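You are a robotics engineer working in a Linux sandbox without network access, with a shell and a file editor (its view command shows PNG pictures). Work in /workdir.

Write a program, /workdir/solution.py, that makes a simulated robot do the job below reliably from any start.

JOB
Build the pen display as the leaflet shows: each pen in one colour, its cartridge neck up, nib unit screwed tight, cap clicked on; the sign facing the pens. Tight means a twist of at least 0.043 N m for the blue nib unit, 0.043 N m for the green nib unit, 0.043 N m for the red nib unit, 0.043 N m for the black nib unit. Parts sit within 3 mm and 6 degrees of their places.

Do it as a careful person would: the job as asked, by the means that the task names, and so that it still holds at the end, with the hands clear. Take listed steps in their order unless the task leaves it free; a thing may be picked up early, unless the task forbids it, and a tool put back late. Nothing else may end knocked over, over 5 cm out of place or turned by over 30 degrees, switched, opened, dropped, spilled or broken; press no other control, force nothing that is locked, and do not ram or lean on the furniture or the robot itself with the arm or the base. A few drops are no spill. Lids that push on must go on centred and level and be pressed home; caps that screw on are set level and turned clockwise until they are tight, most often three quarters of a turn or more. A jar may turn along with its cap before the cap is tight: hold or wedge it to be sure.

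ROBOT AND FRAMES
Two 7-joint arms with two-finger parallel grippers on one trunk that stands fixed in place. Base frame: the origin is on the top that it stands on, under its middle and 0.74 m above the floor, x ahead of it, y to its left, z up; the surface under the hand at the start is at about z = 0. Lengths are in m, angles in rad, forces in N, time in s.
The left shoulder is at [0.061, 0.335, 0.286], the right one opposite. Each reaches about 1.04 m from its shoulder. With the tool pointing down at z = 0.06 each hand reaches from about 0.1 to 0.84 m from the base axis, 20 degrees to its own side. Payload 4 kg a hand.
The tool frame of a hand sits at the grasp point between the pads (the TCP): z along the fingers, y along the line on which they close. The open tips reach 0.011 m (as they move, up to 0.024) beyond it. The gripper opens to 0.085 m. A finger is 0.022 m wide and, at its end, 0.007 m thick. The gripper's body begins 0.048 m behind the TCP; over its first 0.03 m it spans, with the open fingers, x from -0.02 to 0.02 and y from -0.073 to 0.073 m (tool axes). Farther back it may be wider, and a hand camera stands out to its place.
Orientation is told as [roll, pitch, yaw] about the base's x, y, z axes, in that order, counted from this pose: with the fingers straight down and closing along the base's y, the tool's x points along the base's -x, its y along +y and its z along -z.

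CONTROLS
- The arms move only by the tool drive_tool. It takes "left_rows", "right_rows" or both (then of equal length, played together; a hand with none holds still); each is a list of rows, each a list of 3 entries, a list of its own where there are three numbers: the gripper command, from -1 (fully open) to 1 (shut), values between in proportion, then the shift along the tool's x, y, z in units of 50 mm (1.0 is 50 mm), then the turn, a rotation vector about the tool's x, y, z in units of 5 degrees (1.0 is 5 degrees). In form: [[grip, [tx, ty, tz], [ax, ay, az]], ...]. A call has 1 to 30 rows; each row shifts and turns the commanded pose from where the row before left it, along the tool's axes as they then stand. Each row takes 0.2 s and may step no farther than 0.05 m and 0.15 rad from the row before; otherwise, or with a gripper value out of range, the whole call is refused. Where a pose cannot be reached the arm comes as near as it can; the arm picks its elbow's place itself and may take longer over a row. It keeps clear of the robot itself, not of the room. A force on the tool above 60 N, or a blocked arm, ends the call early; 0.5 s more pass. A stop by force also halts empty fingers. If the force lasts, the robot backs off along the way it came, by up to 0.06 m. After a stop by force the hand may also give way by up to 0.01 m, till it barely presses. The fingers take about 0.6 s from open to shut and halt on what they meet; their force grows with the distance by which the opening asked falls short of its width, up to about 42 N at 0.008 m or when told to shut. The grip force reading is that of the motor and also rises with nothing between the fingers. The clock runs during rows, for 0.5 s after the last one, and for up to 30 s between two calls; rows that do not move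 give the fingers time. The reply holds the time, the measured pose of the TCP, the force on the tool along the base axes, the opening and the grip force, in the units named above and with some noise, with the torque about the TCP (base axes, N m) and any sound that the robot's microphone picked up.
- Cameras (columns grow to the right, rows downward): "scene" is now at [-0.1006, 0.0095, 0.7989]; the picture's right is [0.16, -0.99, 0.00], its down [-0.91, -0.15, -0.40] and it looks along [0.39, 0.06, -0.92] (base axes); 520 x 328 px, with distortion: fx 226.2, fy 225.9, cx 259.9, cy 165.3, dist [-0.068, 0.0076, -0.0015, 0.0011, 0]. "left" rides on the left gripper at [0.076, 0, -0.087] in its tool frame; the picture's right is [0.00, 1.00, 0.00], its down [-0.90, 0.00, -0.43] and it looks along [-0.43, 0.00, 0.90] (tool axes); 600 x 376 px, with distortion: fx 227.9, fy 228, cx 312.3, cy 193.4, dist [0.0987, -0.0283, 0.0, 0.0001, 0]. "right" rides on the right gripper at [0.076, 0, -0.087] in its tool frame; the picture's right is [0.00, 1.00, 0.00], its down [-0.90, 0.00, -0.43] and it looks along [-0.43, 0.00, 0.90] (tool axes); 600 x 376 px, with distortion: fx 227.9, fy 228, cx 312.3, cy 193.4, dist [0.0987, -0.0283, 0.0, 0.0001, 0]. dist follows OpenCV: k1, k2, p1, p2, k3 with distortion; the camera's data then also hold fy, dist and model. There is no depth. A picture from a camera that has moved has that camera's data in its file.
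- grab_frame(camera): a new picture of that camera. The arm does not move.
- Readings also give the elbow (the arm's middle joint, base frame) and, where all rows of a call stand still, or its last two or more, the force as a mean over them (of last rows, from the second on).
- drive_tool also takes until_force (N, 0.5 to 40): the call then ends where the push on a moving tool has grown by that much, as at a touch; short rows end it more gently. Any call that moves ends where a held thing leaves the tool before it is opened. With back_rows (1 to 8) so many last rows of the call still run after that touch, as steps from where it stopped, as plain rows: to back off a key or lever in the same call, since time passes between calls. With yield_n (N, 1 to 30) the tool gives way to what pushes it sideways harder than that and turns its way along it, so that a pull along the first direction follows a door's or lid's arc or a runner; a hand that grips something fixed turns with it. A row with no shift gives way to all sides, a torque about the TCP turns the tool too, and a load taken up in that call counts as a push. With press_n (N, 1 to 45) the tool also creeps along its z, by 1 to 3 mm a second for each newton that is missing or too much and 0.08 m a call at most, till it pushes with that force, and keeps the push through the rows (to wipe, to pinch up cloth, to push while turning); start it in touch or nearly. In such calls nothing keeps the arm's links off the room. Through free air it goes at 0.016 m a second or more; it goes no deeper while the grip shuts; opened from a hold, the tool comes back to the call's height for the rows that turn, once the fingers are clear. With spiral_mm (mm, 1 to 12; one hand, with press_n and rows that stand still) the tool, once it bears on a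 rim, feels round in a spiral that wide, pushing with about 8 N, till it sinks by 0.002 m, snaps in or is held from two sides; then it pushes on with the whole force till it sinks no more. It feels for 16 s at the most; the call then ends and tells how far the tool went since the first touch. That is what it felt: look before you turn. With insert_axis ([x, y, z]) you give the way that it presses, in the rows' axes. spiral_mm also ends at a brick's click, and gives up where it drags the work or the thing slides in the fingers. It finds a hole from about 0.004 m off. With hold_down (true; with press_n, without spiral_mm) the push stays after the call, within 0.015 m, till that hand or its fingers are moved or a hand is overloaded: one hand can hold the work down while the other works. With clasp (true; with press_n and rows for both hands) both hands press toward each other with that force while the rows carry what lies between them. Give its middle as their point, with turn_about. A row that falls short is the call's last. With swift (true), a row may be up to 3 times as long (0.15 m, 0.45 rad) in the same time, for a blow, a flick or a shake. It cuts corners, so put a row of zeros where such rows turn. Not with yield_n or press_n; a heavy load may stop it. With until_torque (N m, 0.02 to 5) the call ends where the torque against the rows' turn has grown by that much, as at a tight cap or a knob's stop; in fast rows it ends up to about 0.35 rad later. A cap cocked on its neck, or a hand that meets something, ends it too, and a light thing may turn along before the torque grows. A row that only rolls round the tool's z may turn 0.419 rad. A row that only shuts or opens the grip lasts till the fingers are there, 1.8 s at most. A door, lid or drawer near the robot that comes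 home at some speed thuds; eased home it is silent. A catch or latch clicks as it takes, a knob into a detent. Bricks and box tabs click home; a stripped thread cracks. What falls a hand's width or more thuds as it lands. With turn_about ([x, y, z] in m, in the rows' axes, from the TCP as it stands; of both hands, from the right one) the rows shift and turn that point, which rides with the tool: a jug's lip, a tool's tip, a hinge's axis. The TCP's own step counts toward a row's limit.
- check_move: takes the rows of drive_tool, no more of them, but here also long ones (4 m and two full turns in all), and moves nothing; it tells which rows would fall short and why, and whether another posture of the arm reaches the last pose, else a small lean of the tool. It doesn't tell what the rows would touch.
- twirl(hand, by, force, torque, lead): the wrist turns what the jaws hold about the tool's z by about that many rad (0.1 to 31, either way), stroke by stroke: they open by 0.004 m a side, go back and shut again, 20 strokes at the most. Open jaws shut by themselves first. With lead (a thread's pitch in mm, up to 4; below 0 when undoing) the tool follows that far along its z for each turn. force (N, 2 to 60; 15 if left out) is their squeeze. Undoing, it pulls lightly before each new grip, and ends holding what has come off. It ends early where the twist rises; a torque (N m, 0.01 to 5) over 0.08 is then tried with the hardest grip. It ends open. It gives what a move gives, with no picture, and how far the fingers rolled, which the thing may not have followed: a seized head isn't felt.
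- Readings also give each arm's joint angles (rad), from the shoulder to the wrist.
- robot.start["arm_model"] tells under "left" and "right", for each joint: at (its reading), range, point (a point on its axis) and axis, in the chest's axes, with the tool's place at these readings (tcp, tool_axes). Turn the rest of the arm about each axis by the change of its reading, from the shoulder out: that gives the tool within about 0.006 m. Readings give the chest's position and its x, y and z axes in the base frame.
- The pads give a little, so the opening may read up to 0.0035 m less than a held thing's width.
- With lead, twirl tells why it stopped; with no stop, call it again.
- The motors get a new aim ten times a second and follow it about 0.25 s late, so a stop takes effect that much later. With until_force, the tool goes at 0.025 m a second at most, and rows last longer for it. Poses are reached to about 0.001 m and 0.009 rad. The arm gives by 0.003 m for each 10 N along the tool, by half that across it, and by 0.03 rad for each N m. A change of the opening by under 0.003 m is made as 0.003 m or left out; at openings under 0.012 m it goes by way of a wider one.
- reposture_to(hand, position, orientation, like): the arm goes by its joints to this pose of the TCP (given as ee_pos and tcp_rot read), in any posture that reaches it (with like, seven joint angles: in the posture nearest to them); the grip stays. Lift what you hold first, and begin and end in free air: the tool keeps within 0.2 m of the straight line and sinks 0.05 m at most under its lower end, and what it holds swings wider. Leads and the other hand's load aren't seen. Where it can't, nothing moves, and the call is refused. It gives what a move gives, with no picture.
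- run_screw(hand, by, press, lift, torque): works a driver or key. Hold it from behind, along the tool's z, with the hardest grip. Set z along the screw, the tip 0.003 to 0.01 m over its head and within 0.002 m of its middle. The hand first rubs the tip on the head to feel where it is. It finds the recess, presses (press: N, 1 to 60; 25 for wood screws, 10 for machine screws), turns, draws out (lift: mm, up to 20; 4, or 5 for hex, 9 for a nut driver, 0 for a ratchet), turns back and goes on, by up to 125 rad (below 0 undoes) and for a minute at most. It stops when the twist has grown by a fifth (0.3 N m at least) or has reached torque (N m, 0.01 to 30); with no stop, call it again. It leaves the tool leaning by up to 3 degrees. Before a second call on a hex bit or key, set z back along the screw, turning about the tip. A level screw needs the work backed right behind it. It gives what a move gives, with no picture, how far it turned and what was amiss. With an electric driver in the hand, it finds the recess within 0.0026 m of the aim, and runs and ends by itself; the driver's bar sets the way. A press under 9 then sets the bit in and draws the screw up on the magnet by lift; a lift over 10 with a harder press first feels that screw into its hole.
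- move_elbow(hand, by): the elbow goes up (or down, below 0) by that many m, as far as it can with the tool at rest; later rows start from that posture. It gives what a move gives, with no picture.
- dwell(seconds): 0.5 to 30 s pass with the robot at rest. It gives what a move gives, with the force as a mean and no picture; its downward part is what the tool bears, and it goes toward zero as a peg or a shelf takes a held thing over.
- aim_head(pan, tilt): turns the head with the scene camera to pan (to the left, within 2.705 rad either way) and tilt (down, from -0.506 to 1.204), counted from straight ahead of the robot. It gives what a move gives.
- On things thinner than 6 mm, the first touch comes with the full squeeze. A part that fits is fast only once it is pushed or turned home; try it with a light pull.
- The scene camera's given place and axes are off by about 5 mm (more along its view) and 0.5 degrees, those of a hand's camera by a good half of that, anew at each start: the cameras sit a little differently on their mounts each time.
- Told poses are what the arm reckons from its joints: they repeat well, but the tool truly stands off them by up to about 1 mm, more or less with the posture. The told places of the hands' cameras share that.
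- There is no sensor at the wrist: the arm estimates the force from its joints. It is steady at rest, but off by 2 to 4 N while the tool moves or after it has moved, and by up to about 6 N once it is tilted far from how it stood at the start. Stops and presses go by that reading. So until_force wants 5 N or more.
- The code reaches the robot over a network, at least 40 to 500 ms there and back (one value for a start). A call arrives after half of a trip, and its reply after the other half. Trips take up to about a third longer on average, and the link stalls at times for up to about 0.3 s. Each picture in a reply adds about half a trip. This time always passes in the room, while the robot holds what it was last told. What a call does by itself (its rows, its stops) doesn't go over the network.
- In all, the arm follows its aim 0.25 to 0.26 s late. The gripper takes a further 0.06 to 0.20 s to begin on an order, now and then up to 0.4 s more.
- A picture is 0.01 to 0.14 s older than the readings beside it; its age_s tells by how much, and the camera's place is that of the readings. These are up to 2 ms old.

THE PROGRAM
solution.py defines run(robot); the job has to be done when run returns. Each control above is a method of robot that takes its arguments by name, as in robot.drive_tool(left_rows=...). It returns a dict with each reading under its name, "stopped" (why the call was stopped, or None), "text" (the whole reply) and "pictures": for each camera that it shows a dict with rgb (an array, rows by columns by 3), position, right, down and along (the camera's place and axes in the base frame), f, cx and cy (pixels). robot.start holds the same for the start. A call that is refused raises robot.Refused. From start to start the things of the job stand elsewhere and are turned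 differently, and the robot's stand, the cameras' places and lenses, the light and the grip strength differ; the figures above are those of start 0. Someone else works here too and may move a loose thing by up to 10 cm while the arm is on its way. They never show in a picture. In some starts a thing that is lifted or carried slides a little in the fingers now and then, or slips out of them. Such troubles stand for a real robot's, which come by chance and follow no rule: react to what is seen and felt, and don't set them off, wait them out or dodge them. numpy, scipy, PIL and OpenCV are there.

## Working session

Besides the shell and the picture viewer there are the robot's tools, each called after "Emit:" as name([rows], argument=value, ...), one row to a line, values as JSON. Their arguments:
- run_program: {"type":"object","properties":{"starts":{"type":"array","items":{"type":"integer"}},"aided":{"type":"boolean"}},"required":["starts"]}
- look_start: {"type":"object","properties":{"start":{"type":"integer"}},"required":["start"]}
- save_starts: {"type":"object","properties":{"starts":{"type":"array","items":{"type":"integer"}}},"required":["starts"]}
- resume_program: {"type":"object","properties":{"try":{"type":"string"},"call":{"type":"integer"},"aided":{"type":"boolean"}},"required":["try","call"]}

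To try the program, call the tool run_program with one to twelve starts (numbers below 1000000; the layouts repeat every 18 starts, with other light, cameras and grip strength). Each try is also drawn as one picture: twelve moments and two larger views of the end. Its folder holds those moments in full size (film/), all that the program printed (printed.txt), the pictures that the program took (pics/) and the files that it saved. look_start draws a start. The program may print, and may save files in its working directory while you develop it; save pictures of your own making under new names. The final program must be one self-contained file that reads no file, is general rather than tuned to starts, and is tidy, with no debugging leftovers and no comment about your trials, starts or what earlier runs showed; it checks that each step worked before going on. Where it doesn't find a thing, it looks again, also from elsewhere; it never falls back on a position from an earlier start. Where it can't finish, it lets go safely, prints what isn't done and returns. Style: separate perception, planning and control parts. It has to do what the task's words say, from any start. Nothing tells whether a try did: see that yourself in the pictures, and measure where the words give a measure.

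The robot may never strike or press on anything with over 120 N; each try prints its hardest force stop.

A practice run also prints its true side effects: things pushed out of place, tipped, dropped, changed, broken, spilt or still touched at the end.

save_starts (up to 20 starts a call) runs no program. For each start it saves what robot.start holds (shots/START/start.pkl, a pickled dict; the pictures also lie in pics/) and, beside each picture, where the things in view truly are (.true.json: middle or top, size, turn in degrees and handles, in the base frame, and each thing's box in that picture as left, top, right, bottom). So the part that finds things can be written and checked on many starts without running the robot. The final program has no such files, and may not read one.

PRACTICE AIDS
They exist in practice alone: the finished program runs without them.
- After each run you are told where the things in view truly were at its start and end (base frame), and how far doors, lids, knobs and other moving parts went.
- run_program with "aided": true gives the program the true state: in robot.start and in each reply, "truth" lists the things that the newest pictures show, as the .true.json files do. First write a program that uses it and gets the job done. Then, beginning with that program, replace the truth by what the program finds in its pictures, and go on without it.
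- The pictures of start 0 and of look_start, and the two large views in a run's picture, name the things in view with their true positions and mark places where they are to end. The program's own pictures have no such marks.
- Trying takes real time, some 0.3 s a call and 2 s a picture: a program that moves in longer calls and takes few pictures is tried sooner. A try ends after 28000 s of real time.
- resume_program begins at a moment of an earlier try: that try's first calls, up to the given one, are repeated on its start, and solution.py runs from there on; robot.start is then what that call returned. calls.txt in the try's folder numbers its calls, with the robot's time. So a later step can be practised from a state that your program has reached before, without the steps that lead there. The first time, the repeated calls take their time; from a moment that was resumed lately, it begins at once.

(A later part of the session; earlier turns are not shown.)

```bash
cd /workdir && cat dev/src/28_scene.py dev/src/00_head.py
```

```text
FACING_ROBOT = np.arange(-130, -49, 2) * DEG
LEAST_MATCH = {STAND: 0.36, LEAFLET: 0.45, RACK: 0.45, BOARD: 0.4, TRAY: 0.12}
ANY_HEIGHT = slack(8, 4, 0.3, 3)


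def footprint(shape, pose):
    corners = rectangle(shape.low[0], shape.high[0], shape.low[1], shape.high[1], 0)
    return np.float32(transform(pose, corners)[:, :2] / MM)


class Scene:
    """What is known of the things on the table. A part that the stand carries is in its place in the display."""

    def __init__(self):
        self.stand, self.leaflet, self.rack, self.board, self.tray = self.furniture = [
            Thing('stand', STAND), Thing('leaflet', LEAFLET), Thing('rack', RACK), Thing('peg board', BOARD),
            Thing('tray', TRAY)]
        self.parts = [Thing(f'{colour} {kind.name}', kind.shape(colour), kind=kind, colour=colour)
                      for kind in LEAFLET_STEPS for colour in kind.colours]
        self.things = self.furniture + self.parts + [Thing('mast', MAST, np.eye(4))]
        self.delivered = set()

    def known(self, *besides):
        return [thing for thing in self.things if thing.place is not None and thing not in besides]

    def loose(self):
        """The parts that are known to lie or stand about."""
        return [part for part in self.parts if part.place is not None and part.carrier is None]

    def part(self, kind, colour):
        return next(part for part in self.parts if part.kind is kind and part.colour == colour)

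    def seat(self, part):
        """Where a part belongs. A pen is built up on its barrel, as that stands in its hole."""
        if part.kind in (CARTRIDGE, NIB, CAP):
            return self.part(BARREL, part.colour).pose @ shift(Z * (part.kind.seat - STAND_FLOOR))
        if part.kind is SIGN:
            return self.stand.pose @ shift(SIGN_SLOT + STAND_FLOOR * Z) @ turn(-90 * DEG * Z)
        return self.stand.pose @ shift({**PEN_HOLES, **INK_WELLS}[part.colour] + STAND_FLOOR * Z)

    def find_furniture(self, thing, views):
        """Looks for a piece of furniture anywhere in the views, or near where it was."""
        yaws = np.arange(0, 360, 3) * DEG if thing is self.stand else FACING_ROBOT
        taken = [footprint(other.shape, other.pose) for other in self.known(thing) if other in self.furniture]
        for pose, score in match_marks(views, thing.shape, yaws, 12):
            shared = sum(cv2.intersectConvexConvex(footprint(thing.shape, pose), other)[0] for other in taken)
            near = thing.place is None or distance(pose, thing.pose) < 0.16
            if score > LEAST_MATCH[thing.shape] and shared * MM ** 2 < 0.002 and near:
                thing.put(fit(views, thing.shape, pose, ON_TABLE, self.known(thing))[0])
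                return True
        return False

    def follow(self, thing, views):
        """Corrects the pose of a piece of furniture by new views; False if they don't show it."""
        others, sigmas = self.known(thing), ANY_HEIGHT if thing is self.stand else ON_TABLE
        level = shift(origin(thing.pose) * [1, 1, 0]) @ turn(Z * yaw_of(thing.pose))
        pose, agreeing = fit(views, thing.shape, level, sigmas, others, (5, 3, 2, 1.5, 1.5))
        if agreeing < 0.5 and self.find_furniture(thing, views):
            pose, agreeing = fit(views, thing.shape, thing.pose, sigmas, others)
        note('follow', thing.name, agreeing, (origin(pose) - origin(level)) / MM)  # DEV
        if agreeing >= 0.5:
            thing.put(pose)
        return agreeing >= 0.5

    def follow_barrel(self, colour, view):
        """Corrects how a barrel stands in its hole."""
        barrel = self.part(BARREL, colour)
        pose, agreeing = fit([view], barrel.shape, barrel.pose, slack(0.5, 0.2, 0.4, 1), self.known(barrel), (2, 1.5, 1.5))
        note('barrel', agreeing, (transform(pose, 0.086 * Z) - transform(barrel.pose, 0.086 * Z)) / MM)  # DEV
        if agreeing > 0.5:
            barrel.put(pose, self.stand)

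    def calibrate(self, mount, views):
        """Calibrates a camera on the stand; False, with nothing changed, unless the views then agree on its pose."""
        before, pose, others = mount.correction, self.stand.pose, self.known(self.stand)
        for reaches in ((10, 8, 6, 4, 2.5, 1.5, 1.5), (4, 2.5, 1.5, 1.5), (2, 1.5)):
            showing = [view for view in views if view.sees(transform(pose, STAND.edges[0])).mean() > 0.55]
            fits = {view: fit([view], STAND, pose, slack(8, 6, 0.4, 3), others, reaches) for view in showing}
            stands = {view: stand for view, (stand, agreeing) in fits.items() if agreeing > 0.55}
            if len(stands) < 3:
                break
            pose = calibrate(mount, list(stands), list(stands.values()))
        spread = max((distance(stand, pose) for stand in stands.values()), default=0)
        note('calibrate', len(stands), len(showing), spread / MM, origin(mount.correction) / MM)  # DEV
        if len(stands) < 3 or spread > 2 * MM:
            mount.correction = before
            return False
        mount.calibrated = True
        self.stand.put(pose)
        return True

    def usual_places(self, part):
        """The poses in which such a part is kept, or was last put, each with what carries it there."""
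        on_rack = {SIGN: [shift(RACK_SLOT + RACK_FLOOR * Z) @ turn(side * 90 * DEG * Z) for side in (-1, 1)],
                   BARREL: [shift(hole + RACK_FLOOR * Z) for hole in ROWS[0]],
                   CARTRIDGE: [shift(hole + RACK_FLOOR * Z) for hole in ROWS[1]]}
        places = [(self.rack.pose @ place, self.rack) for place in on_rack.get(part.kind, ())]
        if part.kind is CAP:
            places += [(self.board.pose @ shift(peg + BOARD_TOP * Z), None) for row in ROWS for peg in row]
        if part in self.delivered:
            places.append((self.seat(part), self.stand))
        return places

    def find(self, parts, views, anywhere=True):
        """Looks for parts where they are kept and, if asked, all over the table. Black comes last: shadows mimic it."""
        for part in parts:
            part.put(None)
        for colour in (*INKS, *SIGN.colours, *PENS):
            options, others = {part: [] for part in parts if part.colour == colour}, self.known()
            for part, matches in options.items():
                for pose, carrier in self.usual_places(part):
                    near = views_of_spot(views, transform(pose, part.kind.length * Z), others)
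                    if len(near) > 1 and not any(overlap(part, pose, other, other.pose) for other in others
                                                 if other.kind and other.carrier is not self.stand):
                        matches.append((*weighed(near, part, pose, STANDING, others, (3, 2, 1.5)), carrier))
            found = share_out(options)
            for spot in self.spots(views, colour) if anywhere and options and SIGN.colours != (colour,) else ():
                if len(found) == len(options) and min(match[1] for match in found.values()) > CLEAR:
                    break
                near = views_of_spot(views, spot, others)
                for part, matches in options.items() if len(near) > 1 else ():
                    matches.append((*match_part(near, part, spot, others), None))
                found = share_out(options)
            for part, (pose, score, carrier) in found.items():
                note('found', part.name, score, part_error(part, pose))  # DEV
                part.put(pose, carrier)

    def spots(self, views, colour):
        if colour != 'black':
            return colour_spots(views, colour, self.known(), 8)
        black, gold = (colour_spots(views, name, self.known(), 16) for name in ('black', 'gold'))
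        return np.vstack([black[:6], gold[:6], black[6:]])

    def confirm(self, part, views):
        """Corrects the pose of a part by near views; forgets it and gives False if the last one doesn't show it."""
        others = self.known(part)
        if part.carrier or part.kind.flats and axis(part.pose)[2] > 0.9:
            pose = fit(views, part.shape, part.pose, STANDING, others)[0]
            score = evidence(views, part.shape, pose, others)
        else:
            pose, score = match_part(views, part, part.centre, others)
        there = score > FAINT and evidence(views[-1:], part.shape, pose, others, 0.3) > 0.15
        note('confirm', part.name, score, there, part_error(part, pose))  # DEV
        part.put(pose if there else None, part.carrier if there else None)
        return there

    def review(self, centre, views, besides, radius=0.09):
        """Brings up to date what lies around a place that the views show."""
        for thing in (self.stand, self.rack, self.board):
            if thing.place is not None and thing.clearance(centre[None])[0] < radius / 2:
                self.follow(thing, views)
        moved = []
        for part in self.loose():
            others = self.known(part)
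            if part is not besides and np.linalg.norm(part.centre - centre) < radius and all(
                    view.sees(part.centre[None], others)[0] for view in views):
                if weighed(views, part, part.pose, LYING, others)[1] < 0.2:
                    moved.append(part)
        self.find(moved, views)

    def seated(self, part, views):
        """The pose in which the views show a part at its seat or standing higher in it; None if they don't."""
        others, seat = self.known(part), self.seat(part)
        raised = np.arange(0, part.kind.entry - part.kind.seat + 1 * MM, 4 * MM) if len(views) > 1 else [0]
        matches = [(pose := fit(views, part.shape, seat @ shift(Z * height), slack(0.5, 3, 1, 1), others)[0],
                    evidence(views, part.shape, pose, others, 0.25) - 0.03 * (height > 0)) for height in raised]
        pose, score = max(matches, key=lambda match: match[1])
        note('seated', part.name, score, origin(inverse(seat) @ pose) / MM, angle_between(axis(pose), Z) / DEG)  # DEV
        return pose if score > FAINT else None


IN_FINGERS = np.array([3 * MM, 0.5 * MM, 3 * MM, 0.4 * DEG, 8 * DEG, 0.5 * DEG])
ACROSS_FINGERS = np.array([0.5 * MM, 2 * MM, 2 * MM, 4 * DEG, 0.5 * DEG, 0.5 * DEG])


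def centred(place):
    """A place in the fingers as their grip makes it: midway between the pads and, unless clearly askew, along them."""
    along = axis(place) if abs(axis(place)[1]) > 1.5 * DEG else axis(place) * [1, 0, 1]
    length = (15 * MM * Z - origin(place)) @ axis(place)
    pads = (origin(place) + length * axis(place)) * [1, 0, 1]
    return pose_along(pads - length * unit(along), along, place[:3, 0])


def fit_held(views, tools, part, sigmas):
    """A part's place in the fingers, from views and the tool's pose in each, and its score; slides are looked for."""
    random, best = np.random.default_rng(0), (part.place, -1.0)
    starts = [part.place @ shift(Z * slide * MM) for slide in (0, -5, 5, -10, 10)]
    starts += [nudged(part.place, np.zeros(3), random.normal(0, 2 * sigmas)) for _ in range(40)]
    for attempt, start in enumerate(starts):
        if attempt >= 5 and best[1] > 0.4:
            break
        place = fit(views, part.shape, start, sigmas, reaches=(6, 4, 2.5, 1.5, 1.5), frames=tools)[0]
        score = np.mean([evidence([view], part.shape, tool @ place, least_seen=0.15) for view, tool in zip(views, tools)])
        best = max(best, (place, float(score) - 0.02 * (attempt > 0)), key=lambda match: match[1])
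    return best


def confirm_held(part, view):
    """Corrects a part's sideways place in the fingers by the hand's own camera; False if it seems to have slid."""
    tool = part.carrier.pose
    place = fit([view], part.shape, part.place, IN_FINGERS * [1, 2, 0.2, 3, 1, 1], (), (5, 3, 2, 1.5), [tool])[0]
    seen, expected = (view.project(transform(pose, part.shape.pieces[0].bottom)) for pose in (tool @ place, part.pose))
    across_end = seen[seen[:, 1].argmin()] + [[0, 1.5], [0, -1.5]]
    end = max(-np.diff(sample(view.likeness(material), across_end))[0] for material in part.shape.materials[:2])
    note('own view', softened(end), (seen - expected).mean(0), place_change(part.place, place))  # DEV
    if np.abs((seen - expected).mean(0)).max() > 3 or softened(end) < 0.2:
        return False
    part.place = shift((origin(place) - origin(part.place)) * Y) @ part.place
    return True
"""Builds the pen display that the leaflet shows, with a two-armed robot.

The file has five parts: geometry, models of the things, perception, planning and control. The job at
the end ties them together. Poses are 4 x 4 matrices in the base frame, lengths are in metres.
"""
import functools
import itertools
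from dataclasses import dataclass, field

import cv2
import numpy as np
from scipy import ndimage
from scipy.spatial.transform import Rotation

MM = 0.001
DEG = np.pi / 180
X, Y, Z = np.eye(3)


# ======================================================================================================
# Geometry
# ======================================================================================================

def unit(vectors):
    vectors = np.asarray(vectors, float)
    return vectors / np.maximum(np.linalg.norm(vectors, axis=-1, keepdims=True), 1e-12)


def angle_between(a, b):
    return float(np.arccos(np.clip(unit(a) @ unit(b), -1, 1)))


def skew(v):
    return np.array([[0, -v[2], v[1]], [v[2], 0, -v[0]], [-v[1], v[0], 0]])


def shift(vector):
    pose = np.eye(4)
    pose[:3, 3] = vector
    return pose


def turn(rotation_vector):
    pose = np.eye(4)
    angle = np.linalg.norm(rotation_vector)
    if angle > 1e-12:
        k = skew(np.asarray(rotation_vector) / angle)
        pose[:3, :3] += np.sin(angle) * k + (1 - np.cos(angle)) * k @ k
    return pose


def rotation_of(pose):
    return Rotation.from_matrix(pose[:3, :3]).as_rotvec()


def inverse(pose):
    result = np.eye(4)
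    result[:3, :3] = pose[:3, :3].T
    result[:3, 3] = -pose[:3, 3] @ pose[:3, :3]
    return result


def transform(pose, points):
    return np.asarray(points) @ pose[:3, :3].T + pose[:3, 3]


def origin(pose):
    return pose[:3, 3]


def axis(pose):
    return pose[:3, 2]


def yaw_of(pose):
    return float(np.arctan2(pose[1, 0], pose[0, 0]))


def heading(angle):
    return np.array([np.cos(angle), np.sin(angle), 0.0])


def pose_along(position, z_axis, x_hint):
    """The pose at a position with the given z axis and its x axis as near to the hint as can be."""
    pose = shift(position)
    pose[:3, 2] = unit(z_axis)
    pose[:3, 1] = unit(np.cross(z_axis, x_hint))
    pose[:3, 0] = np.cross(pose[:3, 1], pose[:3, 2])
    return pose


def swing(a, b):
    """The rotation vector of the shortest turn from one direction to another."""
    return unit(np.cross(a, b)) * angle_between(a, b)


def distance(a, b):
    return float(np.linalg.norm(origin(a) - origin(b)))
```

Emit:
run_program(starts=[1,2,3,4,5,6,7,8,9,10,11,12], aided=true)

```text
start 1: the program ran to its end; ended at 554 s after 258 calls; force stops 0; side effects: none; picture: runs/016_start1/film.png
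truly, at the start (base frame, m): pen stand middle [0.198, 0.124, 0.015], turned 5.0 degrees; blue pen barrel middle [0.235, 0.305, 0.049], turned -90.0 degrees; blue ink cartridge middle [0.183, 0.355, 0.043], turned -90.0 degrees; green pen barrel middle [0.235, 0.405, 0.049], turned -90.0 degrees; red pen barrel middle [0.235, 0.255, 0.049], turned -90.0 degrees; red ink cartridge middle [0.183, 0.405, 0.043], turned -90.0 degrees; black pen barrel middle [0.235, 0.355, 0.049], turned -90.0 degrees; black ink cartridge middle [0.183, 0.305, 0.043], turned -90.0 degrees; purple ink bottle middle [0.307, -0.211, 0.041], turned -153.0 degrees; orange ink bottle middle [0.357, -0.099, 0.016], turned 90.0 degrees; pen sign middle [0.293, 0.33, 0.061], turned -90.0 degrees; blue nib unit middle [0.317, -0.301, 0.018], turned 29.0 degrees; blue pen cap middle [0.191, -0.112, 0.021], turned 42.0 degrees; green nib unit middle [0.181, -0.258, 0.018], turned -128.0 degrees; green pen cap middle [0.159, -0.169, 0.021], turned 130.0 degrees; red nib unit middle [0.271, -0.063, 0.006], turned -127.0 degrees
truly, at the end (base frame, m): pen stand middle [0.198, 0.124, 0.015], turned 5.0 degrees; blue pen barrel middle [0.235, 0.305, 0.049], turned -90.0 degrees; blue ink cartridge middle [0.183, 0.355, 0.043], turned -90.0 degrees; green pen barrel middle [0.235, 0.405, 0.049], turned -90.0 degrees; green ink cartridge middle [0.183, 0.255, 0.043], turned -90.0 degrees; red pen barrel middle [0.235, 0.255, 0.049], turned -90.0 degrees; red ink cartridge middle [0.183, 0.405, 0.043], turned -90.0 degrees; black pen barrel middle [0.235, 0.355, 0.049], turned -90.0 degrees; black ink cartridge middle [0.183, 0.305, 0.043], turned -90.0 degrees; purple ink bottle middle [0.307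, -0.211, 0.041], turned -153.0 degrees; orange ink bottle middle [0.357, -0.099, 0.016], turned 90.0 degrees; pen sign middle [0.293, 0.33, 0.061], turned -90.0 degrees; blue nib unit middle [0.317, -0.301, 0.018], turned 29.0 degrees; blue pen cap middle [0.191, -0.112, 0.021], turned 42.0 degrees; green nib unit middle [0.181, -0.258, 0.018], turned -128.0 degrees; green pen cap middle [0.159, -0.169, 0.021], turned 130.0 degrees
[85] Setback: the right arm did not get where it was sent.
[170] Setback: the right arm did not get where it was sent.
[257] Setback: the right arm did not get where it was sent.
[258] Not done: blue barrel, green barrel, red barrel, black barrel, blue cartridge, green cartridge, red cartridge, black cartridge, blue nib unit, green nib unit, red nib unit, black nib unit, blue cap, green cap, red cap, black cap, purple ink bottle, orange ink bottle, teal sign.

start 2: the program ran to its end; ended at 5127 s after 2515 calls; force stops 0; side effects: none; picture: runs/016_start2/film.png
truly, at the start (base frame, m): pen stand middle [0.224, -0.131, 0.015], turned 14.0 degrees; blue pen barrel middle [0.285, 0.105, 0.049], turned -90.0 degrees; green pen barrel middle [0.285, 0.205, 0.049], turned -90.0 degrees; red pen barrel middle [0.285, 0.055, 0.049], turned -90.0 degrees; black pen barrel middle [0.285, 0.155, 0.049], turned -90.0 degrees; purple ink bottle middle [0.346, -0.435, 0.041], turned -80.0 degrees; orange ink bottle middle [0.338, -0.35, 0.041], turned -90.0 degrees; pen sign middle [0.343, 0.13, 0.061], turned -90.0 degrees; blue nib unit middle [0.359, -0.525, 0.006], turned -111.0 degrees; blue pen cap middle [0.285, -0.375, 0.036], turned 90.0 degrees; green nib unit middle [0.374, -0.284, 0.006], turned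 -65.0 degrees; green pen cap middle [0.306, -0.307, 0.021], turned 62.0 degrees; red pen cap middle [0.227, -0.345, 0.021], turned 44.0 degrees; black pen cap middle [0.242, -0.49, 0.021], turned 84.0 degrees; teal t-shirt middle [0.513, -0.536, 0.036], its own corners (two of the hem, then the upper outer ends) [[0.434, -0.54, 0.005], [0.506, -0.532, 0.005], [0.562, -0.634, 0.005], [0.458, -0.459, 0.005]], the middle of its top edge [0.597, -0.559, 0.009], 20% lying open; pen leaflet middle [0.564, -0.143, 0.133], turned -90.0 degrees
truly, at the end (base frame, m): pen stand middle [0.224, -0.131, 0.015], turned 14.0 degrees; blue pen barrel middle [0.161, -0.177, 0.051], turned -110.0 degrees; green pen barrel middle [0.208, -0.166, 0.051], turned -108.0 degrees; red pen barrel middle [0.255, -0.155, 0.051], turned -108.0 degrees; black pen barrel middle [0.301, -0.144, 0.051], turned -108.0 degrees; purple ink bottle middle [0.135, -0.125, 0.037], turned -36.0 degrees; orange ink bottle middle [0.301, -0.086, 0.037], turned -140.0 degrees; pen sign middle [0.216, -0.095, 0.063], turned 14.0 degrees; blue pen cap middle [0.161, -0.177, 0.124], turned 100.0 degrees; green nib unit middle [0.208, -0.166, 0.112], turned -31.0 degrees; green pen cap middle [0.208, -0.166, 0.124], turned -36.0 degrees; red nib unit middle [0.255, -0.155, 0.112], turned 125.0 degrees; red pen cap middle [0.255, -0.155, 0.124], turned 51.0 degrees; black nib unit middle [0.301, -0.144, 0.112], turned 23.0 degrees; black pen cap middle [0.301, -0.144, 0.124], turned -31.0 degrees; peg board middle [0.285, -0.4, 0.012], turned -90.0 degrees
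[569] Setback: the red nib unit called for another approach.
[613] Setback: the left hand did not get hold of the blue nib unit.
[685] Setback: the red nib unit called for another approach.
[999] Setback: there was no way to the red cap.
[1002] Setback: there was no way to the red cap.
[1005] Setback: there was no way to the red cap.
[1191] Setback: the purple ink bottle did not go in.
[1262] Setback: the teal sign did not go in.
[1294] Setback: the teal sign did not go in.
[1326] Setback: the teal sign did not go in.
[1357] Setback: the teal sign did not go in.
[1514] Setback: the teal sign was not found.
[1630] Setback: the teal sign was not found.
[1650] Setback: the right arm did not get where it was sent.
[1764] Setback: the teal sign was not found.
[1784] Setback: the right arm did not get where it was sent.
[1899] Setback: the teal sign was not found.
[2014] Setback: the teal sign was not found.
[2127] Setback: the teal sign was not found.
[2147] Setback: the right arm did not get where it was sent.
[2262] Setback: the teal sign was not found.
[2282] Setback: the right arm did not get where it was sent.
[2398] Setback: the teal sign was not found.
[2514] Setback: the teal sign was not found.
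[2515] Not done: teal sign.

start 3: the program ran to its end; ended at 3015 s after 1193 calls; force stops 0; side effects: none; picture: runs/016_start3/film.png
truly, at the start (base frame, m): pen stand middle [0.288, -0.171, 0.015], turned -1.0 degrees; blue pen barrel middle [0.335, 0.055, 0.049], turned -90.0 degrees; blue ink cartridge middle [0.283, 0.105, 0.043], turned -90.0 degrees; green pen barrel middle [0.335, 0.155, 0.049], turned -90.0 degrees; green ink cartridge middle [0.283, 0.005, 0.043], turned -90.0 degrees; red pen barrel middle [0.335, 0.005, 0.049], turned -90.0 degrees; red ink cartridge middle [0.283, 0.155, 0.043], turned -90.0 degrees; black pen barrel middle [0.335, 0.105, 0.049], turned -90.0 degrees; black ink cartridge middle [0.283, 0.055, 0.043], turned -90.0 degrees; purple ink bottle middle [0.268, -0.552, 0.041], turned -152.0 degrees; orange ink bottle middle [0.383, -0.365, 0.041], turned -103.0 degrees; pen sign middle [0.393, 0.08, 0.061], turned -90.0 degrees; blue nib unit middle [0.351, -0.313, 0.006], turned -131.0 degrees; blue pen cap middle [0.319, -0.417, 0.021], turned 145.0 degrees; green nib unit middle [0.299, -0.461, 0.018], turned -136.0 degrees; green pen cap middle [0.335, -0.375, 0.036], turned 90.0 degrees
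truly, at the end (base frame, m): pen stand middle [0.288, -0.171, 0.015], turned -1.0 degrees; blue pen barrel middle [0.215, -0.2, 0.051], turned -62.0 degrees; green pen barrel middle [0.264, -0.2, 0.051], turned -123.0 degrees; red pen barrel middle [0.311, -0.201, 0.051], turned -123.0 degrees; black pen barrel middle [0.36, -0.202, 0.051], turned -63.0 degrees; purple ink bottle middle [0.203, -0.142, 0.037], turned -124.0 degrees; orange ink bottle middle [0.373, -0.145, 0.037], turned 46.0 degrees; pen sign middle [0.288, -0.136, 0.063], turned -1.0 degrees; blue nib unit middle [0.215, -0.2, 0.112], turned 44.0 degrees; blue pen cap middle [0.215, -0.2, 0.124], turned -47.0 degrees; green nib unit middle [0.264, -0.2, 0.112], turned -83.0 degrees; green pen cap middle [0.264, -0.2, 0.124], turned -3.0 degrees; red nib unit middle [0.311, -0.201, 0.112], turned -40.0 degrees; red pen cap middle [0.311, -0.201, 0.124], turned -77.0 degrees; black nib unit middle [0.36, -0.202, 0.112], turned -25.0 degrees; black pen cap middle [0.36, -0.202, 0.124], turned -133.0 degrees
[582] Setback: the red nib unit slipped out of the fingers.
[710] Setback: the red nib unit did not come tight.
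[1121] Setback: the teal sign did not go in.
[1150] Setback: the left hand fell short.
[1193] The display is built.

start 4: the program ran to its end; ended at 703 s after 387 calls; force stops 0; side effects: none; picture: runs/016_start4/film.png
truly, at the start (base frame, m): pen stand middle [0.264, -0.15, 0.015], turned -161.0 degrees; blue pen barrel middle [0.342, 0.047, 0.049], turned -92.0 degrees; green pen barrel middle [0.346, 0.147, 0.049], turned -92.0 degrees; red pen barrel middle [0.341, -0.003, 0.049], turned -92.0 degrees; black pen barrel middle [0.344, 0.097, 0.049], turned -92.0 degrees; purple ink bottle middle [0.206, -0.365, 0.016], turned -92.0 degrees; orange ink bottle middle [0.459, -0.356, 0.028], turned -26.0 degrees; pen sign middle [0.401, 0.07, 0.061], turned -92.0 degrees; blue nib unit middle [0.233, -0.462, 0.006], turned -149.0 degrees; blue pen cap middle [0.358, -0.293, 0.009], turned -80.0 degrees; green nib unit middle [0.412, -0.413, 0.018], turned 19.0 degrees; green pen cap middle [0.262, -0.506, 0.021], turned 4.0 degrees; red nib unit middle [0.401, -0.573, 0.006], turned -63.0 degrees; red pen cap middle [0.277, -0.544, 0.021], turned 91.0 degrees; black nib unit middle [0.356, -0.581, 0.006], turned -30.0 degrees; black pen cap middle [0.335, -0.475, 0.036], turned 90.0 degrees
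truly, at the end (base frame, m): pen stand middle [0.264, -0.15, 0.015], turned -161.0 degrees; blue pen barrel middle [0.323, -0.098, 0.051], turned -102.0 degrees; blue ink cartridge middle [0.292, 0.099, 0.043], turned -92.0 degrees; green pen barrel middle [0.345, 0.147, 0.049], turned -92.0 degrees; green ink cartridge middle [0.288, -0.001, 0.043], turned -92.0 degrees; red pen barrel middle [0.231, -0.129, 0.051], turned -101.0 degrees; red ink cartridge middle [0.293, 0.148, 0.043], turned -92.0 degrees; black pen barrel middle [0.186, -0.144, 0.051], turned -102.0 degrees; black ink cartridge middle [0.29, 0.049, 0.043], turned -92.0 degrees; purple ink bottle middle [0.206, -0.365, 0.016], turned -92.0 degrees; orange ink bottle middle [0.459, -0.356, 0.028], turned -26.0 degrees; pen sign middle [0.401, 0.07, 0.061], turned -92.0 degrees; blue nib unit middle [0.233, -0.462, 0.006], turned -149.0 degrees; blue pen cap middle [0.358, -0.293, 0.009], turned -80.0 degrees; green nib unit middle [0.412, -0.413, 0.018], turned 19.0 degrees; green pen cap middle [0.262, -0.506, 0.021], turned 4.0 degrees
[102] Setback: the green barrel was not where it had been seen.
[210] Setback: the green barrel was not where it had been seen.
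[230] Setback: the green barrel was not where it had been seen.
[250] Setback: the green barrel was not where it had been seen.
[270] Setback: the green barrel was not where it had been seen.
[290] Setback: the green barrel was not where it had been seen.
[310] Setback: the green barrel was not where it had been seen.
[330] Setback: the green barrel was not where it had been seen.
[350] Setback: the green barrel was not where it had been seen.
[370] Setback: the green barrel was not where it had been seen.
[387] Not done: blue barrel, green barrel, red barrel, black barrel, blue cartridge, green cartridge, red cartridge, black cartridge, blue nib unit, green nib unit, red nib unit, black nib unit, blue cap, green cap, red cap, black cap, purple ink bottle, orange ink bottle, teal sign.

start 5: the program ran to its end; ended at 1810 s after 909 calls; force stops 0; side effects: none; picture: runs/016_start5/film.png
truly, at the start (base frame, m): pen stand middle [0.277, -0.066, 0.015], turned 15.0 degrees; blue pen barrel middle [0.335, 0.155, 0.049], turned -90.0 degrees; blue ink cartridge middle [0.283, 0.205, 0.043], turned -90.0 degrees; green pen barrel middle [0.335, 0.255, 0.049], turned -90.0 degrees; green ink cartridge middle [0.283, 0.105, 0.043], turned -90.0 degrees; red pen barrel middle [0.335, 0.105, 0.049], turned -90.0 degrees; red ink cartridge middle [0.283, 0.255, 0.043], turned -90.0 degrees; black pen barrel middle [0.335, 0.205, 0.049], turned -90.0 degrees; black ink cartridge middle [0.283, 0.155, 0.043], turned -90.0 degrees; purple ink bottle middle [0.388, -0.4, 0.041], turned -90.0 degrees; orange ink bottle middle [0.388, -0.3, 0.041], turned -90.0 degrees; pen sign middle [0.393, 0.18, 0.061], turned -90.0 degrees; blue nib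 unit middle [0.393, -0.506, 0.006], turned -64.0 degrees; blue pen cap middle [0.301, -0.305, 0.021], turned 72.0 degrees; green nib unit middle [0.242, -0.455, 0.006], turned -112.0 degrees; green pen cap middle [0.373, -0.355, 0.021], turned -69.0 degrees
truly, at the end (base frame, m): pen stand middle [0.277, -0.066, 0.015], turned 15.0 degrees; blue pen barrel middle [0.216, -0.114, 0.051], turned -50.0 degrees; green pen barrel middle [0.262, -0.101, 0.051], turned -105.0 degrees; green ink cartridge middle [0.261, -0.101, 0.071], turned -73.0 degrees; red pen barrel middle [0.308, -0.089, 0.051], turned -107.0 degrees; black pen barrel middle [0.354, -0.076, 0.051], turned -107.0 degrees; purple ink bottle middle [0.388, -0.4, 0.041], turned -90.0 degrees; orange ink bottle middle [0.388, -0.3, 0.041], turned -90.0 degrees; pen sign middle [0.393, 0.18, 0.061], turned -90.0 degrees; blue nib unit middle [0.216, -0.114, 0.112], turned -32.0 degrees; blue pen cap middle [0.301, -0.305, 0.021], turned 72.0 degrees; green nib unit middle [0.243, -0.458, 0.006], turned -117.0 degrees; green pen cap middle [0.373, -0.355, 0.021], turned -69.0 degrees; red nib unit middle [0.308, -0.089, 0.112], turned 148.0 degrees; red pen cap middle [0.407, -0.345, 0.021], turned 175.0 degrees; black nib unit middle [0.354, -0.076, 0.112], turned -65.0 degrees
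[295] Setback: the green cartridge did not go in.
[584] Setback: the left hand met something on the way to the red nib unit.
[600] Setback: the left hand met something on the way to the red nib unit.
[760] Setback: the green nib unit was not where it had been seen.
[796] Setback: the green nib unit was not where it had been seen.
[844] Setback: the green nib unit was not where it had been seen.
[879] Setback: the green nib unit was not where it had been seen.
[909] Not done: blue nib unit, green nib unit, red nib unit, black nib unit, blue cap, green cap, red cap, black cap, purple ink bottle, orange ink bottle, teal sign.

start 6: the program ran to its end; ended at 2550 s after 1193 calls; force stops 0; side effects: none; picture: runs/016_start6/film.png
truly, at the start (base frame, m): pen stand middle [0.273, -0.141, 0.015], turned -25.0 degrees; blue pen barrel middle [0.335, 0.105, 0.049], turned -90.0 degrees; green pen barrel middle [0.335, 0.205, 0.049], turned -90.0 degrees; red pen barrel middle [0.335, 0.055, 0.049], turned -90.0 degrees; black pen barrel middle [0.335, 0.155, 0.049], turned -90.0 degrees; purple ink bottle middle [0.405, -0.548, 0.016], turned -180.0 degrees; orange ink bottle middle [0.414, -0.327, 0.041], turned -132.0 degrees; pen sign middle [0.393, 0.13, 0.061], turned -90.0 degrees; blue nib unit middle [0.364, -0.359, 0.018], turned 103.0 degrees; blue pen cap middle [0.386, -0.402, 0.021], turned -45.0 degrees; green nib unit middle [0.218, -0.426, 0.006], turned -20.0 degrees; green pen cap middle [0.387, -0.256, 0.009], turned -151.0 degrees; red nib unit middle [0.305, -0.432, 0.018], turned 133.0 degrees; red pen cap middle [0.251, -0.519, 0.009], turned -97.0 degrees; black nib unit middle [0.3, -0.339, 0.018], turned -37.0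 degrees; black pen cap middle [0.237, -0.32, 0.009], turned 174.0 degrees
truly, at the end (base frame, m): pen stand middle [0.273, -0.141, 0.015], turned -25.0 degrees; blue pen barrel middle [0.195, -0.138, 0.051], turned -87.0 degrees; green pen barrel middle [0.238, -0.158, 0.051], turned -88.0 degrees; red pen barrel middle [0.282, -0.178, 0.051], turned -27.0 degrees; black pen barrel middle [0.326, -0.198, 0.051], turned -28.0 degrees; purple ink bottle middle [0.208, -0.081, 0.037], turned 40.0 degrees; orange ink bottle middle [0.361, -0.151, 0.037], turned 114.0 degrees; pen sign middle [0.288, -0.11, 0.063], turned -25.0 degrees; blue nib unit middle [0.195, -0.138, 0.112], turned -37.0 degrees; blue pen cap middle [0.195, -0.138, 0.124], turned -70.0 degrees; green nib unit middle [0.238, -0.158, 0.112], turned 60.0 degrees; green pen cap middle [0.238, -0.158, 0.124], turned -9.0 degrees; red nib unit middle [0.282, -0.178, 0.112], turned -76.0 degrees; red pen cap middle [0.282, -0.178, 0.124], turned -6.0 degrees; black nib unit middle [0.326, -0.198, 0.112], turned 103.0 degrees; black pen cap middle [0.326, -0.198, 0.124], turned -153.0 degrees
[104] Setback: the red barrel was not where it had been seen.
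[210] Setback: the red barrel was not where it had been seen.
[1149] Setback: the teal sign did not go in.
[1193] The display is built.

start 7: the program ran to its end; ended at 762 s after 388 calls; force stops 0; side effects: none; picture: runs/016_start7/film.png
truly, at the start (base frame, m): pen stand middle [0.337, -0.124, 0.015], turned 149.0 degrees; blue pen barrel middle [0.335, 0.105, 0.049], turned -90.0 degrees; green pen barrel middle [0.335, 0.205, 0.049], turned -90.0 degrees; red pen barrel middle [0.335, 0.055, 0.049], turned -90.0 degrees; black pen barrel middle [0.335, 0.155, 0.049], turned -90.0 degrees; purple ink bottle middle [0.388, -0.45, 0.041], turned -90.0 degrees; orange ink bottle middle [0.383, -0.503, 0.041], turned -154.0 degrees; pen sign middle [0.393, 0.13, 0.061], turned -90.0 degrees; blue nib unit middle [0.399, -0.311, 0.018], turned 34.0 degrees; blue pen cap middle [0.384, -0.346, 0.021], turned -3.0 degrees; green nib unit middle [0.396, -0.399, 0.018], turned -18.0 degrees; green pen cap middle [0.225, -0.45, 0.009], turned -178.0 degrees; red nib unit middle [0.332, -0.514, 0.014], turned -94.0 degrees; black nib unit middle [0.286, -0.504, 0.018], turned -91.0 degrees; black pen cap middle [0.361, -0.308, 0.021], turned 5.0 degrees; pen leaflet middle [0.614, -0.13, 0.133], turned -88.0 degrees
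truly, at the end (base frame, m): pen stand middle [0.337, -0.124, 0.015], turned 149.0 degrees; blue pen barrel middle [0.414, -0.136, 0.051], turned -91.0 degrees; blue ink cartridge middle [0.282, 0.155, 0.043], turned -90.0 degrees; green pen barrel middle [0.334, 0.205, 0.049], turned -90.0 degrees; green ink cartridge middle [0.283, 0.055, 0.043], turned -90.0 degrees; red pen barrel middle [0.331, -0.087, 0.051], turned -91.0 degrees; red ink cartridge middle [0.282, 0.205, 0.043], turned -90.0 degrees; black pen barrel middle [0.29, -0.062, 0.051], turned -150.0 degrees; black ink cartridge middle [0.283, 0.105, 0.043], turned -90.0 degrees; purple ink bottle middle [0.388, -0.45, 0.041], turned -90.0 degrees; orange ink bottle middle [0.383, -0.503, 0.041], turned -154.0 degrees; pen sign middle [0.392, 0.13, 0.061], turned -90.0 degrees; blue nib unit middle [0.399, -0.311, 0.018], turned 34.0 degrees; blue pen cap middle [0.384, -0.346, 0.021], turned -3.0 degrees; green nib unit middle [0.396, -0.399, 0.018], turned -18.0 degrees; green pen cap middle [0.225, -0.45, 0.009], turned -178.0 degrees
[134] Setback: the green barrel was not where it had been seen.
[211] Setback: the green barrel was not where it had been seen.
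[231] Setback: the green barrel was not where it had been seen.
[251] Setback: the green barrel was not where it had been seen.
[271] Setback: the green barrel was not where it had been seen.
[291] Setback: the green barrel was not where it had been seen.
[311] Setback: the green barrel was not where it had been seen.
[331] Setback: the green barrel was not where it had been seen.
[351] Setback: the green barrel was not where it had been seen.
[371] Setback: the green barrel was not where it had been seen.
[388] Not done: blue barrel, green barrel, red barrel, black barrel, blue cartridge, green cartridge, red cartridge, black cartridge, blue nib unit, green nib unit, red nib unit, black nib unit, blue cap, green cap, red cap, black cap, purple ink bottle, orange ink bottle, teal sign.

start 8: the program ran to its end; ended at 259 s after 126 calls; force stops 0; side effects: none; picture: runs/016_start8/film.png
truly, at the start (base frame, m): pen stand middle [0.319, -0.027, 0.015], turned 25.0 degrees; blue pen barrel middle [0.335, 0.205, 0.049], turned -90.0 degrees; blue ink cartridge middle [0.283, 0.255, 0.043], turned -90.0 degrees; green pen barrel middle [0.335, 0.305, 0.049], turned -90.0 degrees; green ink cartridge middle [0.283, 0.155, 0.043], turned -90.0 degrees; red pen barrel middle [0.335, 0.155, 0.049], turned -90.0 degrees; red ink cartridge middle [0.283, 0.305, 0.043], turned -90.0 degrees; black pen barrel middle [0.335, 0.255, 0.049], turned -90.0 degrees; black ink cartridge middle [0.283, 0.205, 0.043], turned -90.0 degrees; purple ink bottle middle [0.405, -0.459, 0.016], turned 1.0 degrees; orange ink bottle middle [0.464, -0.263, 0.016], turned 91.0 degrees; pen sign middle [0.393, 0.23, 0.061], turned -90.0 degrees; blue nib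 unit middle [0.233, -0.346, 0.006], turned -42.0 degrees; blue pen cap middle [0.303, -0.276, 0.021], turned -23.0 degrees; green nib unit middle [0.338, -0.177, 0.012], turned 138.0 degrees; green pen cap middle [0.384, -0.321, 0.021], turned 87.0 degrees
truly, at the end (base frame, m): pen stand middle [0.319, -0.027, 0.015], turned 25.0 degrees; blue pen barrel middle [0.335, 0.205, 0.049], turned -90.0 degrees; blue ink cartridge middle [0.283, 0.255, 0.043], turned -90.0 degrees; green pen barrel middle [0.335, 0.305, 0.049], turned -90.0 degrees; green ink cartridge middle [0.283, 0.155, 0.043], turned -90.0 degrees; red pen barrel middle [0.335, 0.155, 0.049], turned -90.0 degrees; black pen barrel middle [0.335, 0.255, 0.049], turned -90.0 degrees; black ink cartridge middle [0.283, 0.205, 0.043], turned -90.0 degrees; purple ink bottle middle [0.405, -0.459, 0.016], turned 1.0 degrees; orange ink bottle middle [0.464, -0.263, 0.016], turned 91.0 degrees; pen sign middle [0.393, 0.23, 0.061], turned -90.0 degrees; blue nib unit middle [0.233, -0.346, 0.006], turned -42.0 degrees; blue pen cap middle [0.303, -0.276, 0.021], turned -23.0 degrees; green nib unit middle [0.338, -0.177, 0.012], turned 138.0 degrees; green pen cap middle [0.384, -0.321, 0.021], turned 87.0 degrees; red nib unit middle [0.283, -0.164, 0.006], turned 133.0 degrees
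[42] Setback: the stand and the leaflet were not both seen.
[82] Setback: the stand and the leaflet were not both seen.
[124] Setback: the stand and the leaflet were not both seen.
[126] Not done: blue barrel, green barrel, red barrel, black barrel, blue cartridge, green cartridge, red cartridge, black cartridge, blue nib unit, green nib unit, red nib unit, black nib unit, blue cap, green cap, red cap, black cap, purple ink bottle, orange ink bottle, teal sign.

start 9: the program ran to its end; ended at 2054 s after 835 calls; force stops 0; side effects: none; picture: runs/016_start9/film.png
truly, at the start (base frame, m): pen stand middle [0.25, 0.027, 0.015], turned 26.0 degrees; blue pen barrel middle [0.294, 0.249, 0.049], turned -94.0 degrees; blue ink cartridge middle [0.245, 0.303, 0.043], turned -94.0 degrees; green pen barrel middle [0.301, 0.348, 0.049], turned -94.0 degrees; red pen barrel middle [0.29, 0.199, 0.049], turned -94.0 degrees; red ink cartridge middle [0.249, 0.352, 0.043], turned -94.0 degrees; black pen barrel middle [0.297, 0.299, 0.049], turned -94.0 degrees; purple ink bottle middle [0.345, -0.232, 0.041], turned -28.0 degrees; orange ink bottle middle [0.359, -0.148, 0.041], turned -156.0 degrees; pen sign middle [0.353, 0.269, 0.061], turned -94.0 degrees; blue nib unit middle [0.174, -0.247, 0.006], turned 128.0 degrees; blue pen cap middle [0.268, -0.33, 0.021], turned -175.0 degrees; green nib unit middle [0.385, -0.289, 0.006], turned 12.0 degrees; green pen cap middle [0.152, -0.299, 0.009], turned -11.0 degrees; red nib unit middle [0.316, -0.281, 0.018], turned -120.0 degrees; red pen cap middle [0.245, -0.199, 0.021], turned 59.0 degrees
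truly, at the end (base frame, m): pen stand middle [0.25, 0.027, 0.015], turned 26.0 degrees; blue pen barrel middle [0.199, -0.031, 0.051], turned -97.0 degrees; green pen barrel middle [0.242, -0.01, 0.051], turned -94.0 degrees; green ink cartridge middle [0.242, -0.011, 0.071], turned 29.0 degrees; red pen barrel middle [0.285, 0.011, 0.051], turned -98.0 degrees; black pen barrel middle [0.328, 0.032, 0.051], turned -98.0 degrees; purple ink bottle middle [0.345, -0.232, 0.041], turned -29.0 degrees; orange ink bottle middle [0.359, -0.148, 0.041], turned -157.0 degrees; pen sign middle [0.353, 0.269, 0.061], turned -94.0 degrees; blue nib unit middle [0.199, -0.031, 0.112], turned -106.0 degrees; blue pen cap middle [0.268, -0.33, 0.021], turned -175.0 degrees; green nib unit middle [0.383, -0.274, 0.006], turned -4.0 degrees; green pen cap middle [0.152, -0.299, 0.009], turned -11.0 degrees; red nib unit middle [0.285, 0.011, 0.112], turned -44.0 degrees; red pen cap middle [0.245, -0.199, 0.021], turned 58.0 degrees; black nib unit middle [0.328, 0.032, 0.112], turned -19.0 degrees
[599] Setback: the green nib unit was not where it had been seen.
[641] Setback: the green nib unit was not where it had been seen.
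[664] Setback: the green nib unit called for another approach.
[689] Setback: the green nib unit called for another approach.
[698] Setback: the green nib unit called for another approach.
[708] Setback: the green nib unit was not where it had been seen.
[778] Setback: the green nib unit was not where it had been seen.
[833] Setback: the green nib unit called for another approach.
[835] Not done: blue nib unit, green nib unit, red nib unit, black nib unit, blue cap, green cap, red cap, black cap, purple ink bottle, orange ink bottle, teal sign.

start 10: the program ran to its end; ended at 6618 s after 3261 calls; force stops 0; side effects: none; picture: runs/016_start10/film.png
truly, at the start (base frame, m): pen stand middle [0.345, -0.144, 0.015], turned -1.0 degrees; blue pen barrel middle [0.335, 0.155, 0.049], turned -90.0 degrees; green pen barrel middle [0.335, 0.255, 0.049], turned -90.0 degrees; red pen barrel middle [0.335, 0.105, 0.049], turned -90.0 degrees; black pen barrel middle [0.335, 0.205, 0.049], turned -90.0 degrees; purple ink bottle middle [0.376, -0.51, 0.016], turned 1.0 degrees; orange ink bottle middle [0.398, -0.323, 0.041], turned 23.0 degrees; pen sign middle [0.393, 0.18, 0.061], turned -90.0 degrees; blue nib unit middle [0.27, -0.483, 0.006], turned 59.0 degrees; blue pen cap middle [0.33, -0.346, 0.021], turned -142.0 degrees; green nib unit middle [0.29, -0.232, 0.014], turned 110.0 degrees; green pen cap middle [0.31, -0.301, 0.021], turned -121.0 degrees; red nib unit middle [0.426, -0.22, 0.006], turned -121.0 degrees; red pen cap middle [0.299, -0.392, 0.021], turned -97.0 degrees; black nib unit middle [0.317, -0.457, 0.016], turned -132.0 degrees; black pen cap middle [0.374, -0.275, 0.021], turned -112.0 degrees
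truly, at the end (base frame, m): pen stand middle [0.345, -0.144, 0.015], turned -1.0 degrees; blue pen barrel middle [0.272, -0.173, 0.051], turned -64.0 degrees; green pen barrel middle [0.32, -0.174, 0.051], turned -63.0 degrees; red pen barrel middle [0.368, -0.175, 0.051], turned -124.0 degrees; black pen barrel middle [0.416, -0.176, 0.051], turned -124.0 degrees; purple ink bottle middle [0.26, -0.115, 0.037], turned 67.0 degrees; orange ink bottle middle [0.429, -0.119, 0.037], turned 171.0 degrees; pen sign middle [0.345, -0.107, 0.063], turned -1.0 degrees; blue nib unit middle [0.272, -0.173, 0.112], turned 94.0 degrees; blue pen cap middle [0.272, -0.173, 0.124], turned -21.0 degrees; green nib unit middle [0.32, -0.174, 0.112], turned -159.0 degrees; green pen cap middle [0.32, -0.174, 0.124], turned 42.0 degrees; red nib unit middle [0.368, -0.175, 0.112], turned 104.0 degrees; red pen cap middle [0.368, -0.175, 0.124], turned -62.0 degrees; black nib unit middle [0.416, -0.176, 0.112], turned 43.0 degrees; black pen cap middle [0.416, -0.176, 0.124], turned -71.0 degrees
[105] Setback: the blue barrel was not where it had been seen.
[108] Setback: the red barrel was not where it had been seen.
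[111] Setback: the black barrel was not where it had been seen.
[494] Setback: the black nib unit slipped out of the fingers.
[520] Setback: the green nib unit was not where it had been seen.
[638] Setback: there was no way to the green nib unit.
[644] Setback: the green nib unit called for another approach.
[647] Setback: there was no way to the green nib unit.
[1346] Setback: the teal sign did not go in.
[1507] Setback: the teal sign was not found.
[1624] Setback: the teal sign was not found.
[1736] Setback: the teal sign was not found.
[1853] Setback: the teal sign was not found.
[1969] Setback: the teal sign was not found.
[2080] Setback: the teal sign was not found.
[2198] Setback: the teal sign was not found.
[2315] Setback: the teal sign was not found.
[2430] Setback: the teal sign was not found.
[2549] Setback: the teal sign was not found.
[2667] Setback: the teal sign was not found.
[2781] Setback: the teal sign was not found.
[2899] Setback: the teal sign was not found.
[3016] Setback: the teal sign was not found.
[3141] Setback: the teal sign was not found.
[3260] Setback: the teal sign was not found.
[3261] Not done: teal sign.

start 11: the program ran to its end; ended at 2055 s after 1001 calls; force stops 0; side effects: none; picture: runs/016_start11/film.png
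truly, at the start (base frame, m): pen stand middle [0.316, -0.116, 0.015], turned 170.0 degrees; blue pen barrel middle [0.335, 0.105, 0.049], turned -90.0 degrees; green pen barrel middle [0.335, 0.205, 0.049], turned -90.0 degrees; red pen barrel middle [0.335, 0.055, 0.049], turned -90.0 degrees; black pen barrel middle [0.335, 0.155, 0.049], turned -90.0 degrees; purple ink bottle middle [0.371, -0.461, 0.041], turned 45.0 degrees; orange ink bottle middle [0.406, -0.389, 0.041], turned -128.0 degrees; pen sign middle [0.393, 0.13, 0.061], turned -90.0 degrees; blue nib unit middle [0.301, -0.357, 0.018], turned -98.0 degrees; blue pen cap middle [0.356, -0.253, 0.009], turned 115.0 degrees; green nib unit middle [0.237, -0.329, 0.006], turned -176.0 degrees; green pen cap middle [0.286, -0.394, 0.021], turned -94.0 degrees; red nib unit middle [0.238, -0.426, 0.006], turned -163.0 degrees; red pen cap middle [0.313, -0.262, 0.009], turned 26.0 degrees; black nib unit middle [0.247, -0.374, 0.014], turned -123.0 degrees; black pen cap middle [0.453, -0.31, 0.009], turned 143.0 degrees
truly, at the end (base frame, m): pen stand middle [0.316, -0.116, 0.015], turned 170.0 degrees; blue pen barrel middle [0.392, -0.099, 0.051], turned -73.0 degrees; green pen barrel middle [0.345, -0.091, 0.051], turned -70.0 degrees; green ink cartridge middle [0.345, -0.09, 0.071], turned -23.0 degrees; red pen barrel middle [0.298, -0.082, 0.051], turned -14.0 degrees; black pen barrel middle [0.25, -0.074, 0.051], turned -74.0 degrees; purple ink bottle middle [0.371, -0.461, 0.041], turned 45.0 degrees; orange ink bottle middle [0.406, -0.389, 0.041], turned -128.0 degrees; pen sign middle [0.393, 0.13, 0.061], turned -90.0 degrees; blue nib unit middle [0.392, -0.099, 0.112],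 turned -51.0 degrees; blue pen cap middle [0.356, -0.253, 0.009], turned 115.0 degrees; green nib unit middle [0.345, -0.091, 0.118], turned -56.0 degrees; green pen cap middle [0.286, -0.394, 0.021], turned -94.0 degrees; red nib unit middle [0.298, -0.082, 0.112], turned 67.0 degrees; red pen cap middle [0.313, -0.262, 0.009], turned 26.0 degrees; black nib unit middle [0.25, -0.074, 0.112], turned 34.0 degrees
[101] Setback: the red barrel was not where it had been seen.
[480] Setback: the left arm did not get where it was sent.
[487] Setback: the left arm did not get where it was sent.
[494] Setback: the left arm did not get where it was sent.
[501] Setback: the left arm did not get where it was sent.
[712] Setback: the fingers did not close on the green nib unit.
[744] Setback: the fingers did not close on the green nib unit.
[776] Setback: the fingers did not close on the green nib unit.
[808] Setback: the fingers did not close on the green nib unit.
[840] Setback: the fingers did not close on the green nib unit.
[872] Setback: the fingers did not close on the green nib unit.
[911] Setback: the green nib unit called for another approach.
[928] Setback: the green nib unit slipped out of the fingers.
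[1001] Not done: blue nib unit, green nib unit, red nib unit, black nib unit, blue cap, green cap, red cap, black cap, purple ink bottle, orange ink bottle, teal sign.

start 12: the program ran to its end; ended at 1407 s after 535 calls; force stops 0; side effects: none; picture: runs/016_start12/film.png
truly, at the start (base frame, m): pen stand middle [0.302, 0.043, 0.015], turned 166.0 degrees; blue pen barrel middle [0.337, 0.295, 0.049], turned -91.0 degrees; blue ink cartridge middle [0.286, 0.346, 0.043], turned -91.0 degrees; green pen barrel middle [0.339, 0.395, 0.049], turned -91.0 degrees; red pen barrel middle [0.336, 0.245, 0.049], turned -91.0 degrees; black pen barrel middle [0.338, 0.345, 0.049], turned -91.0 degrees; purple ink bottle middle [0.287, -0.247, 0.041], turned 96.0 degrees; orange ink bottle middle [0.368, -0.169, 0.041], turned -126.0 degrees; pen sign middle [0.396, 0.319, 0.061], turned -91.0 degrees; blue nib unit middle [0.247, -0.185, 0.014], turned -133.0 degrees; blue pen cap middle [0.317, -0.196, 0.021], turned 179.0 degrees; green nib unit middle [0.45, -0.118, 0.006], turned -151.0 degrees; green pen cap middle [0.321, -0.085, 0.017], turned 119.0 degrees; red nib unit middle [0.26, -0.325, 0.006], turned -113.0 degrees; red pen cap middle [0.334, -0.321, 0.015], turned -149.0 degrees; black nib unit middle [0.377, -0.107, 0.018], turned 69.0 degrees
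truly, at the end (base frame, m): pen stand middle [0.302, 0.043, 0.015], turned 166.0 degrees; blue pen barrel middle [0.181, -0.081, 0.043], turned 90.0 degrees; green pen barrel middle [0.339, 0.395, 0.049], turned -91.0 degrees; green ink cartridge middle [0.284, 0.247, 0.043], turned -91.0 degrees; red pen barrel middle [0.286, 0.078, 0.051], turned -74.0 degrees; red ink cartridge middle [0.287, 0.396, 0.043], turned -91.0 degrees; black pen barrel middle [0.338, 0.345, 0.049], turned -91.0 degrees; purple ink bottle middle [0.287, -0.247, 0.041], turned 96.0 degrees; orange ink bottle middle [0.368, -0.169, 0.041], turned -126.0 degrees; pen sign middle [0.396, 0.319, 0.061], turned -91.0 degrees; blue nib unit middle [0.247, -0.185, 0.014], turned -133.0 degrees; blue pen cap middle [0.317, -0.196, 0.021], turned 179.0 degrees; green nib unit middle [0.45, -0.118, 0.006], turned -151.0 degrees; green pen cap middle [0.321, -0.085, 0.017], turned 119.0 degrees; red nib unit middle [0.26, -0.325, 0.006], turned -113.0 degrees; red pen cap middle [0.334, -0.321, 0.015], turned -149.0 degrees
[133] Setback: the green barrel was not where it had been seen.
[162] Setback: the blue barrel did not go in.
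[180] Setback: the blue barrel did not go in.
[211] Setback: the blue barrel did not go in.
[230] Setback: the blue barrel did not go in.
[249] Setback: the blue barrel did not go in.
[268] Setback: the blue barrel did not go in.
[287] Setback: the blue barrel did not go in.
[306] Setback: the blue barrel did not go in.
[325] Setback: the blue barrel did not go in.
[344] Setback: the blue barrel did not go in.
[363] Setback: the blue barrel did not go in.
[382] Setback: the blue barrel did not go in.
[401] Setback: the blue barrel did not go in.
[420] Setback: the blue barrel did not go in.
[439] Setback: the blue barrel did not go in.
[458] Setback: the blue barrel did not go in.
[477] Setback: the blue barrel did not go in.
[496] Setback: the blue barrel did not go in.
[527] Setback: the blue barrel did not go in.
[535] Not done: blue barrel, green barrel, red barrel, black barrel, blue cartridge, green cartridge, red cartridge, black cartridge, blue nib unit, green nib unit, red nib unit, black nib unit, blue cap, green cap, red cap, black cap, purple ink bottle, orange ink bottle, teal sign.
```

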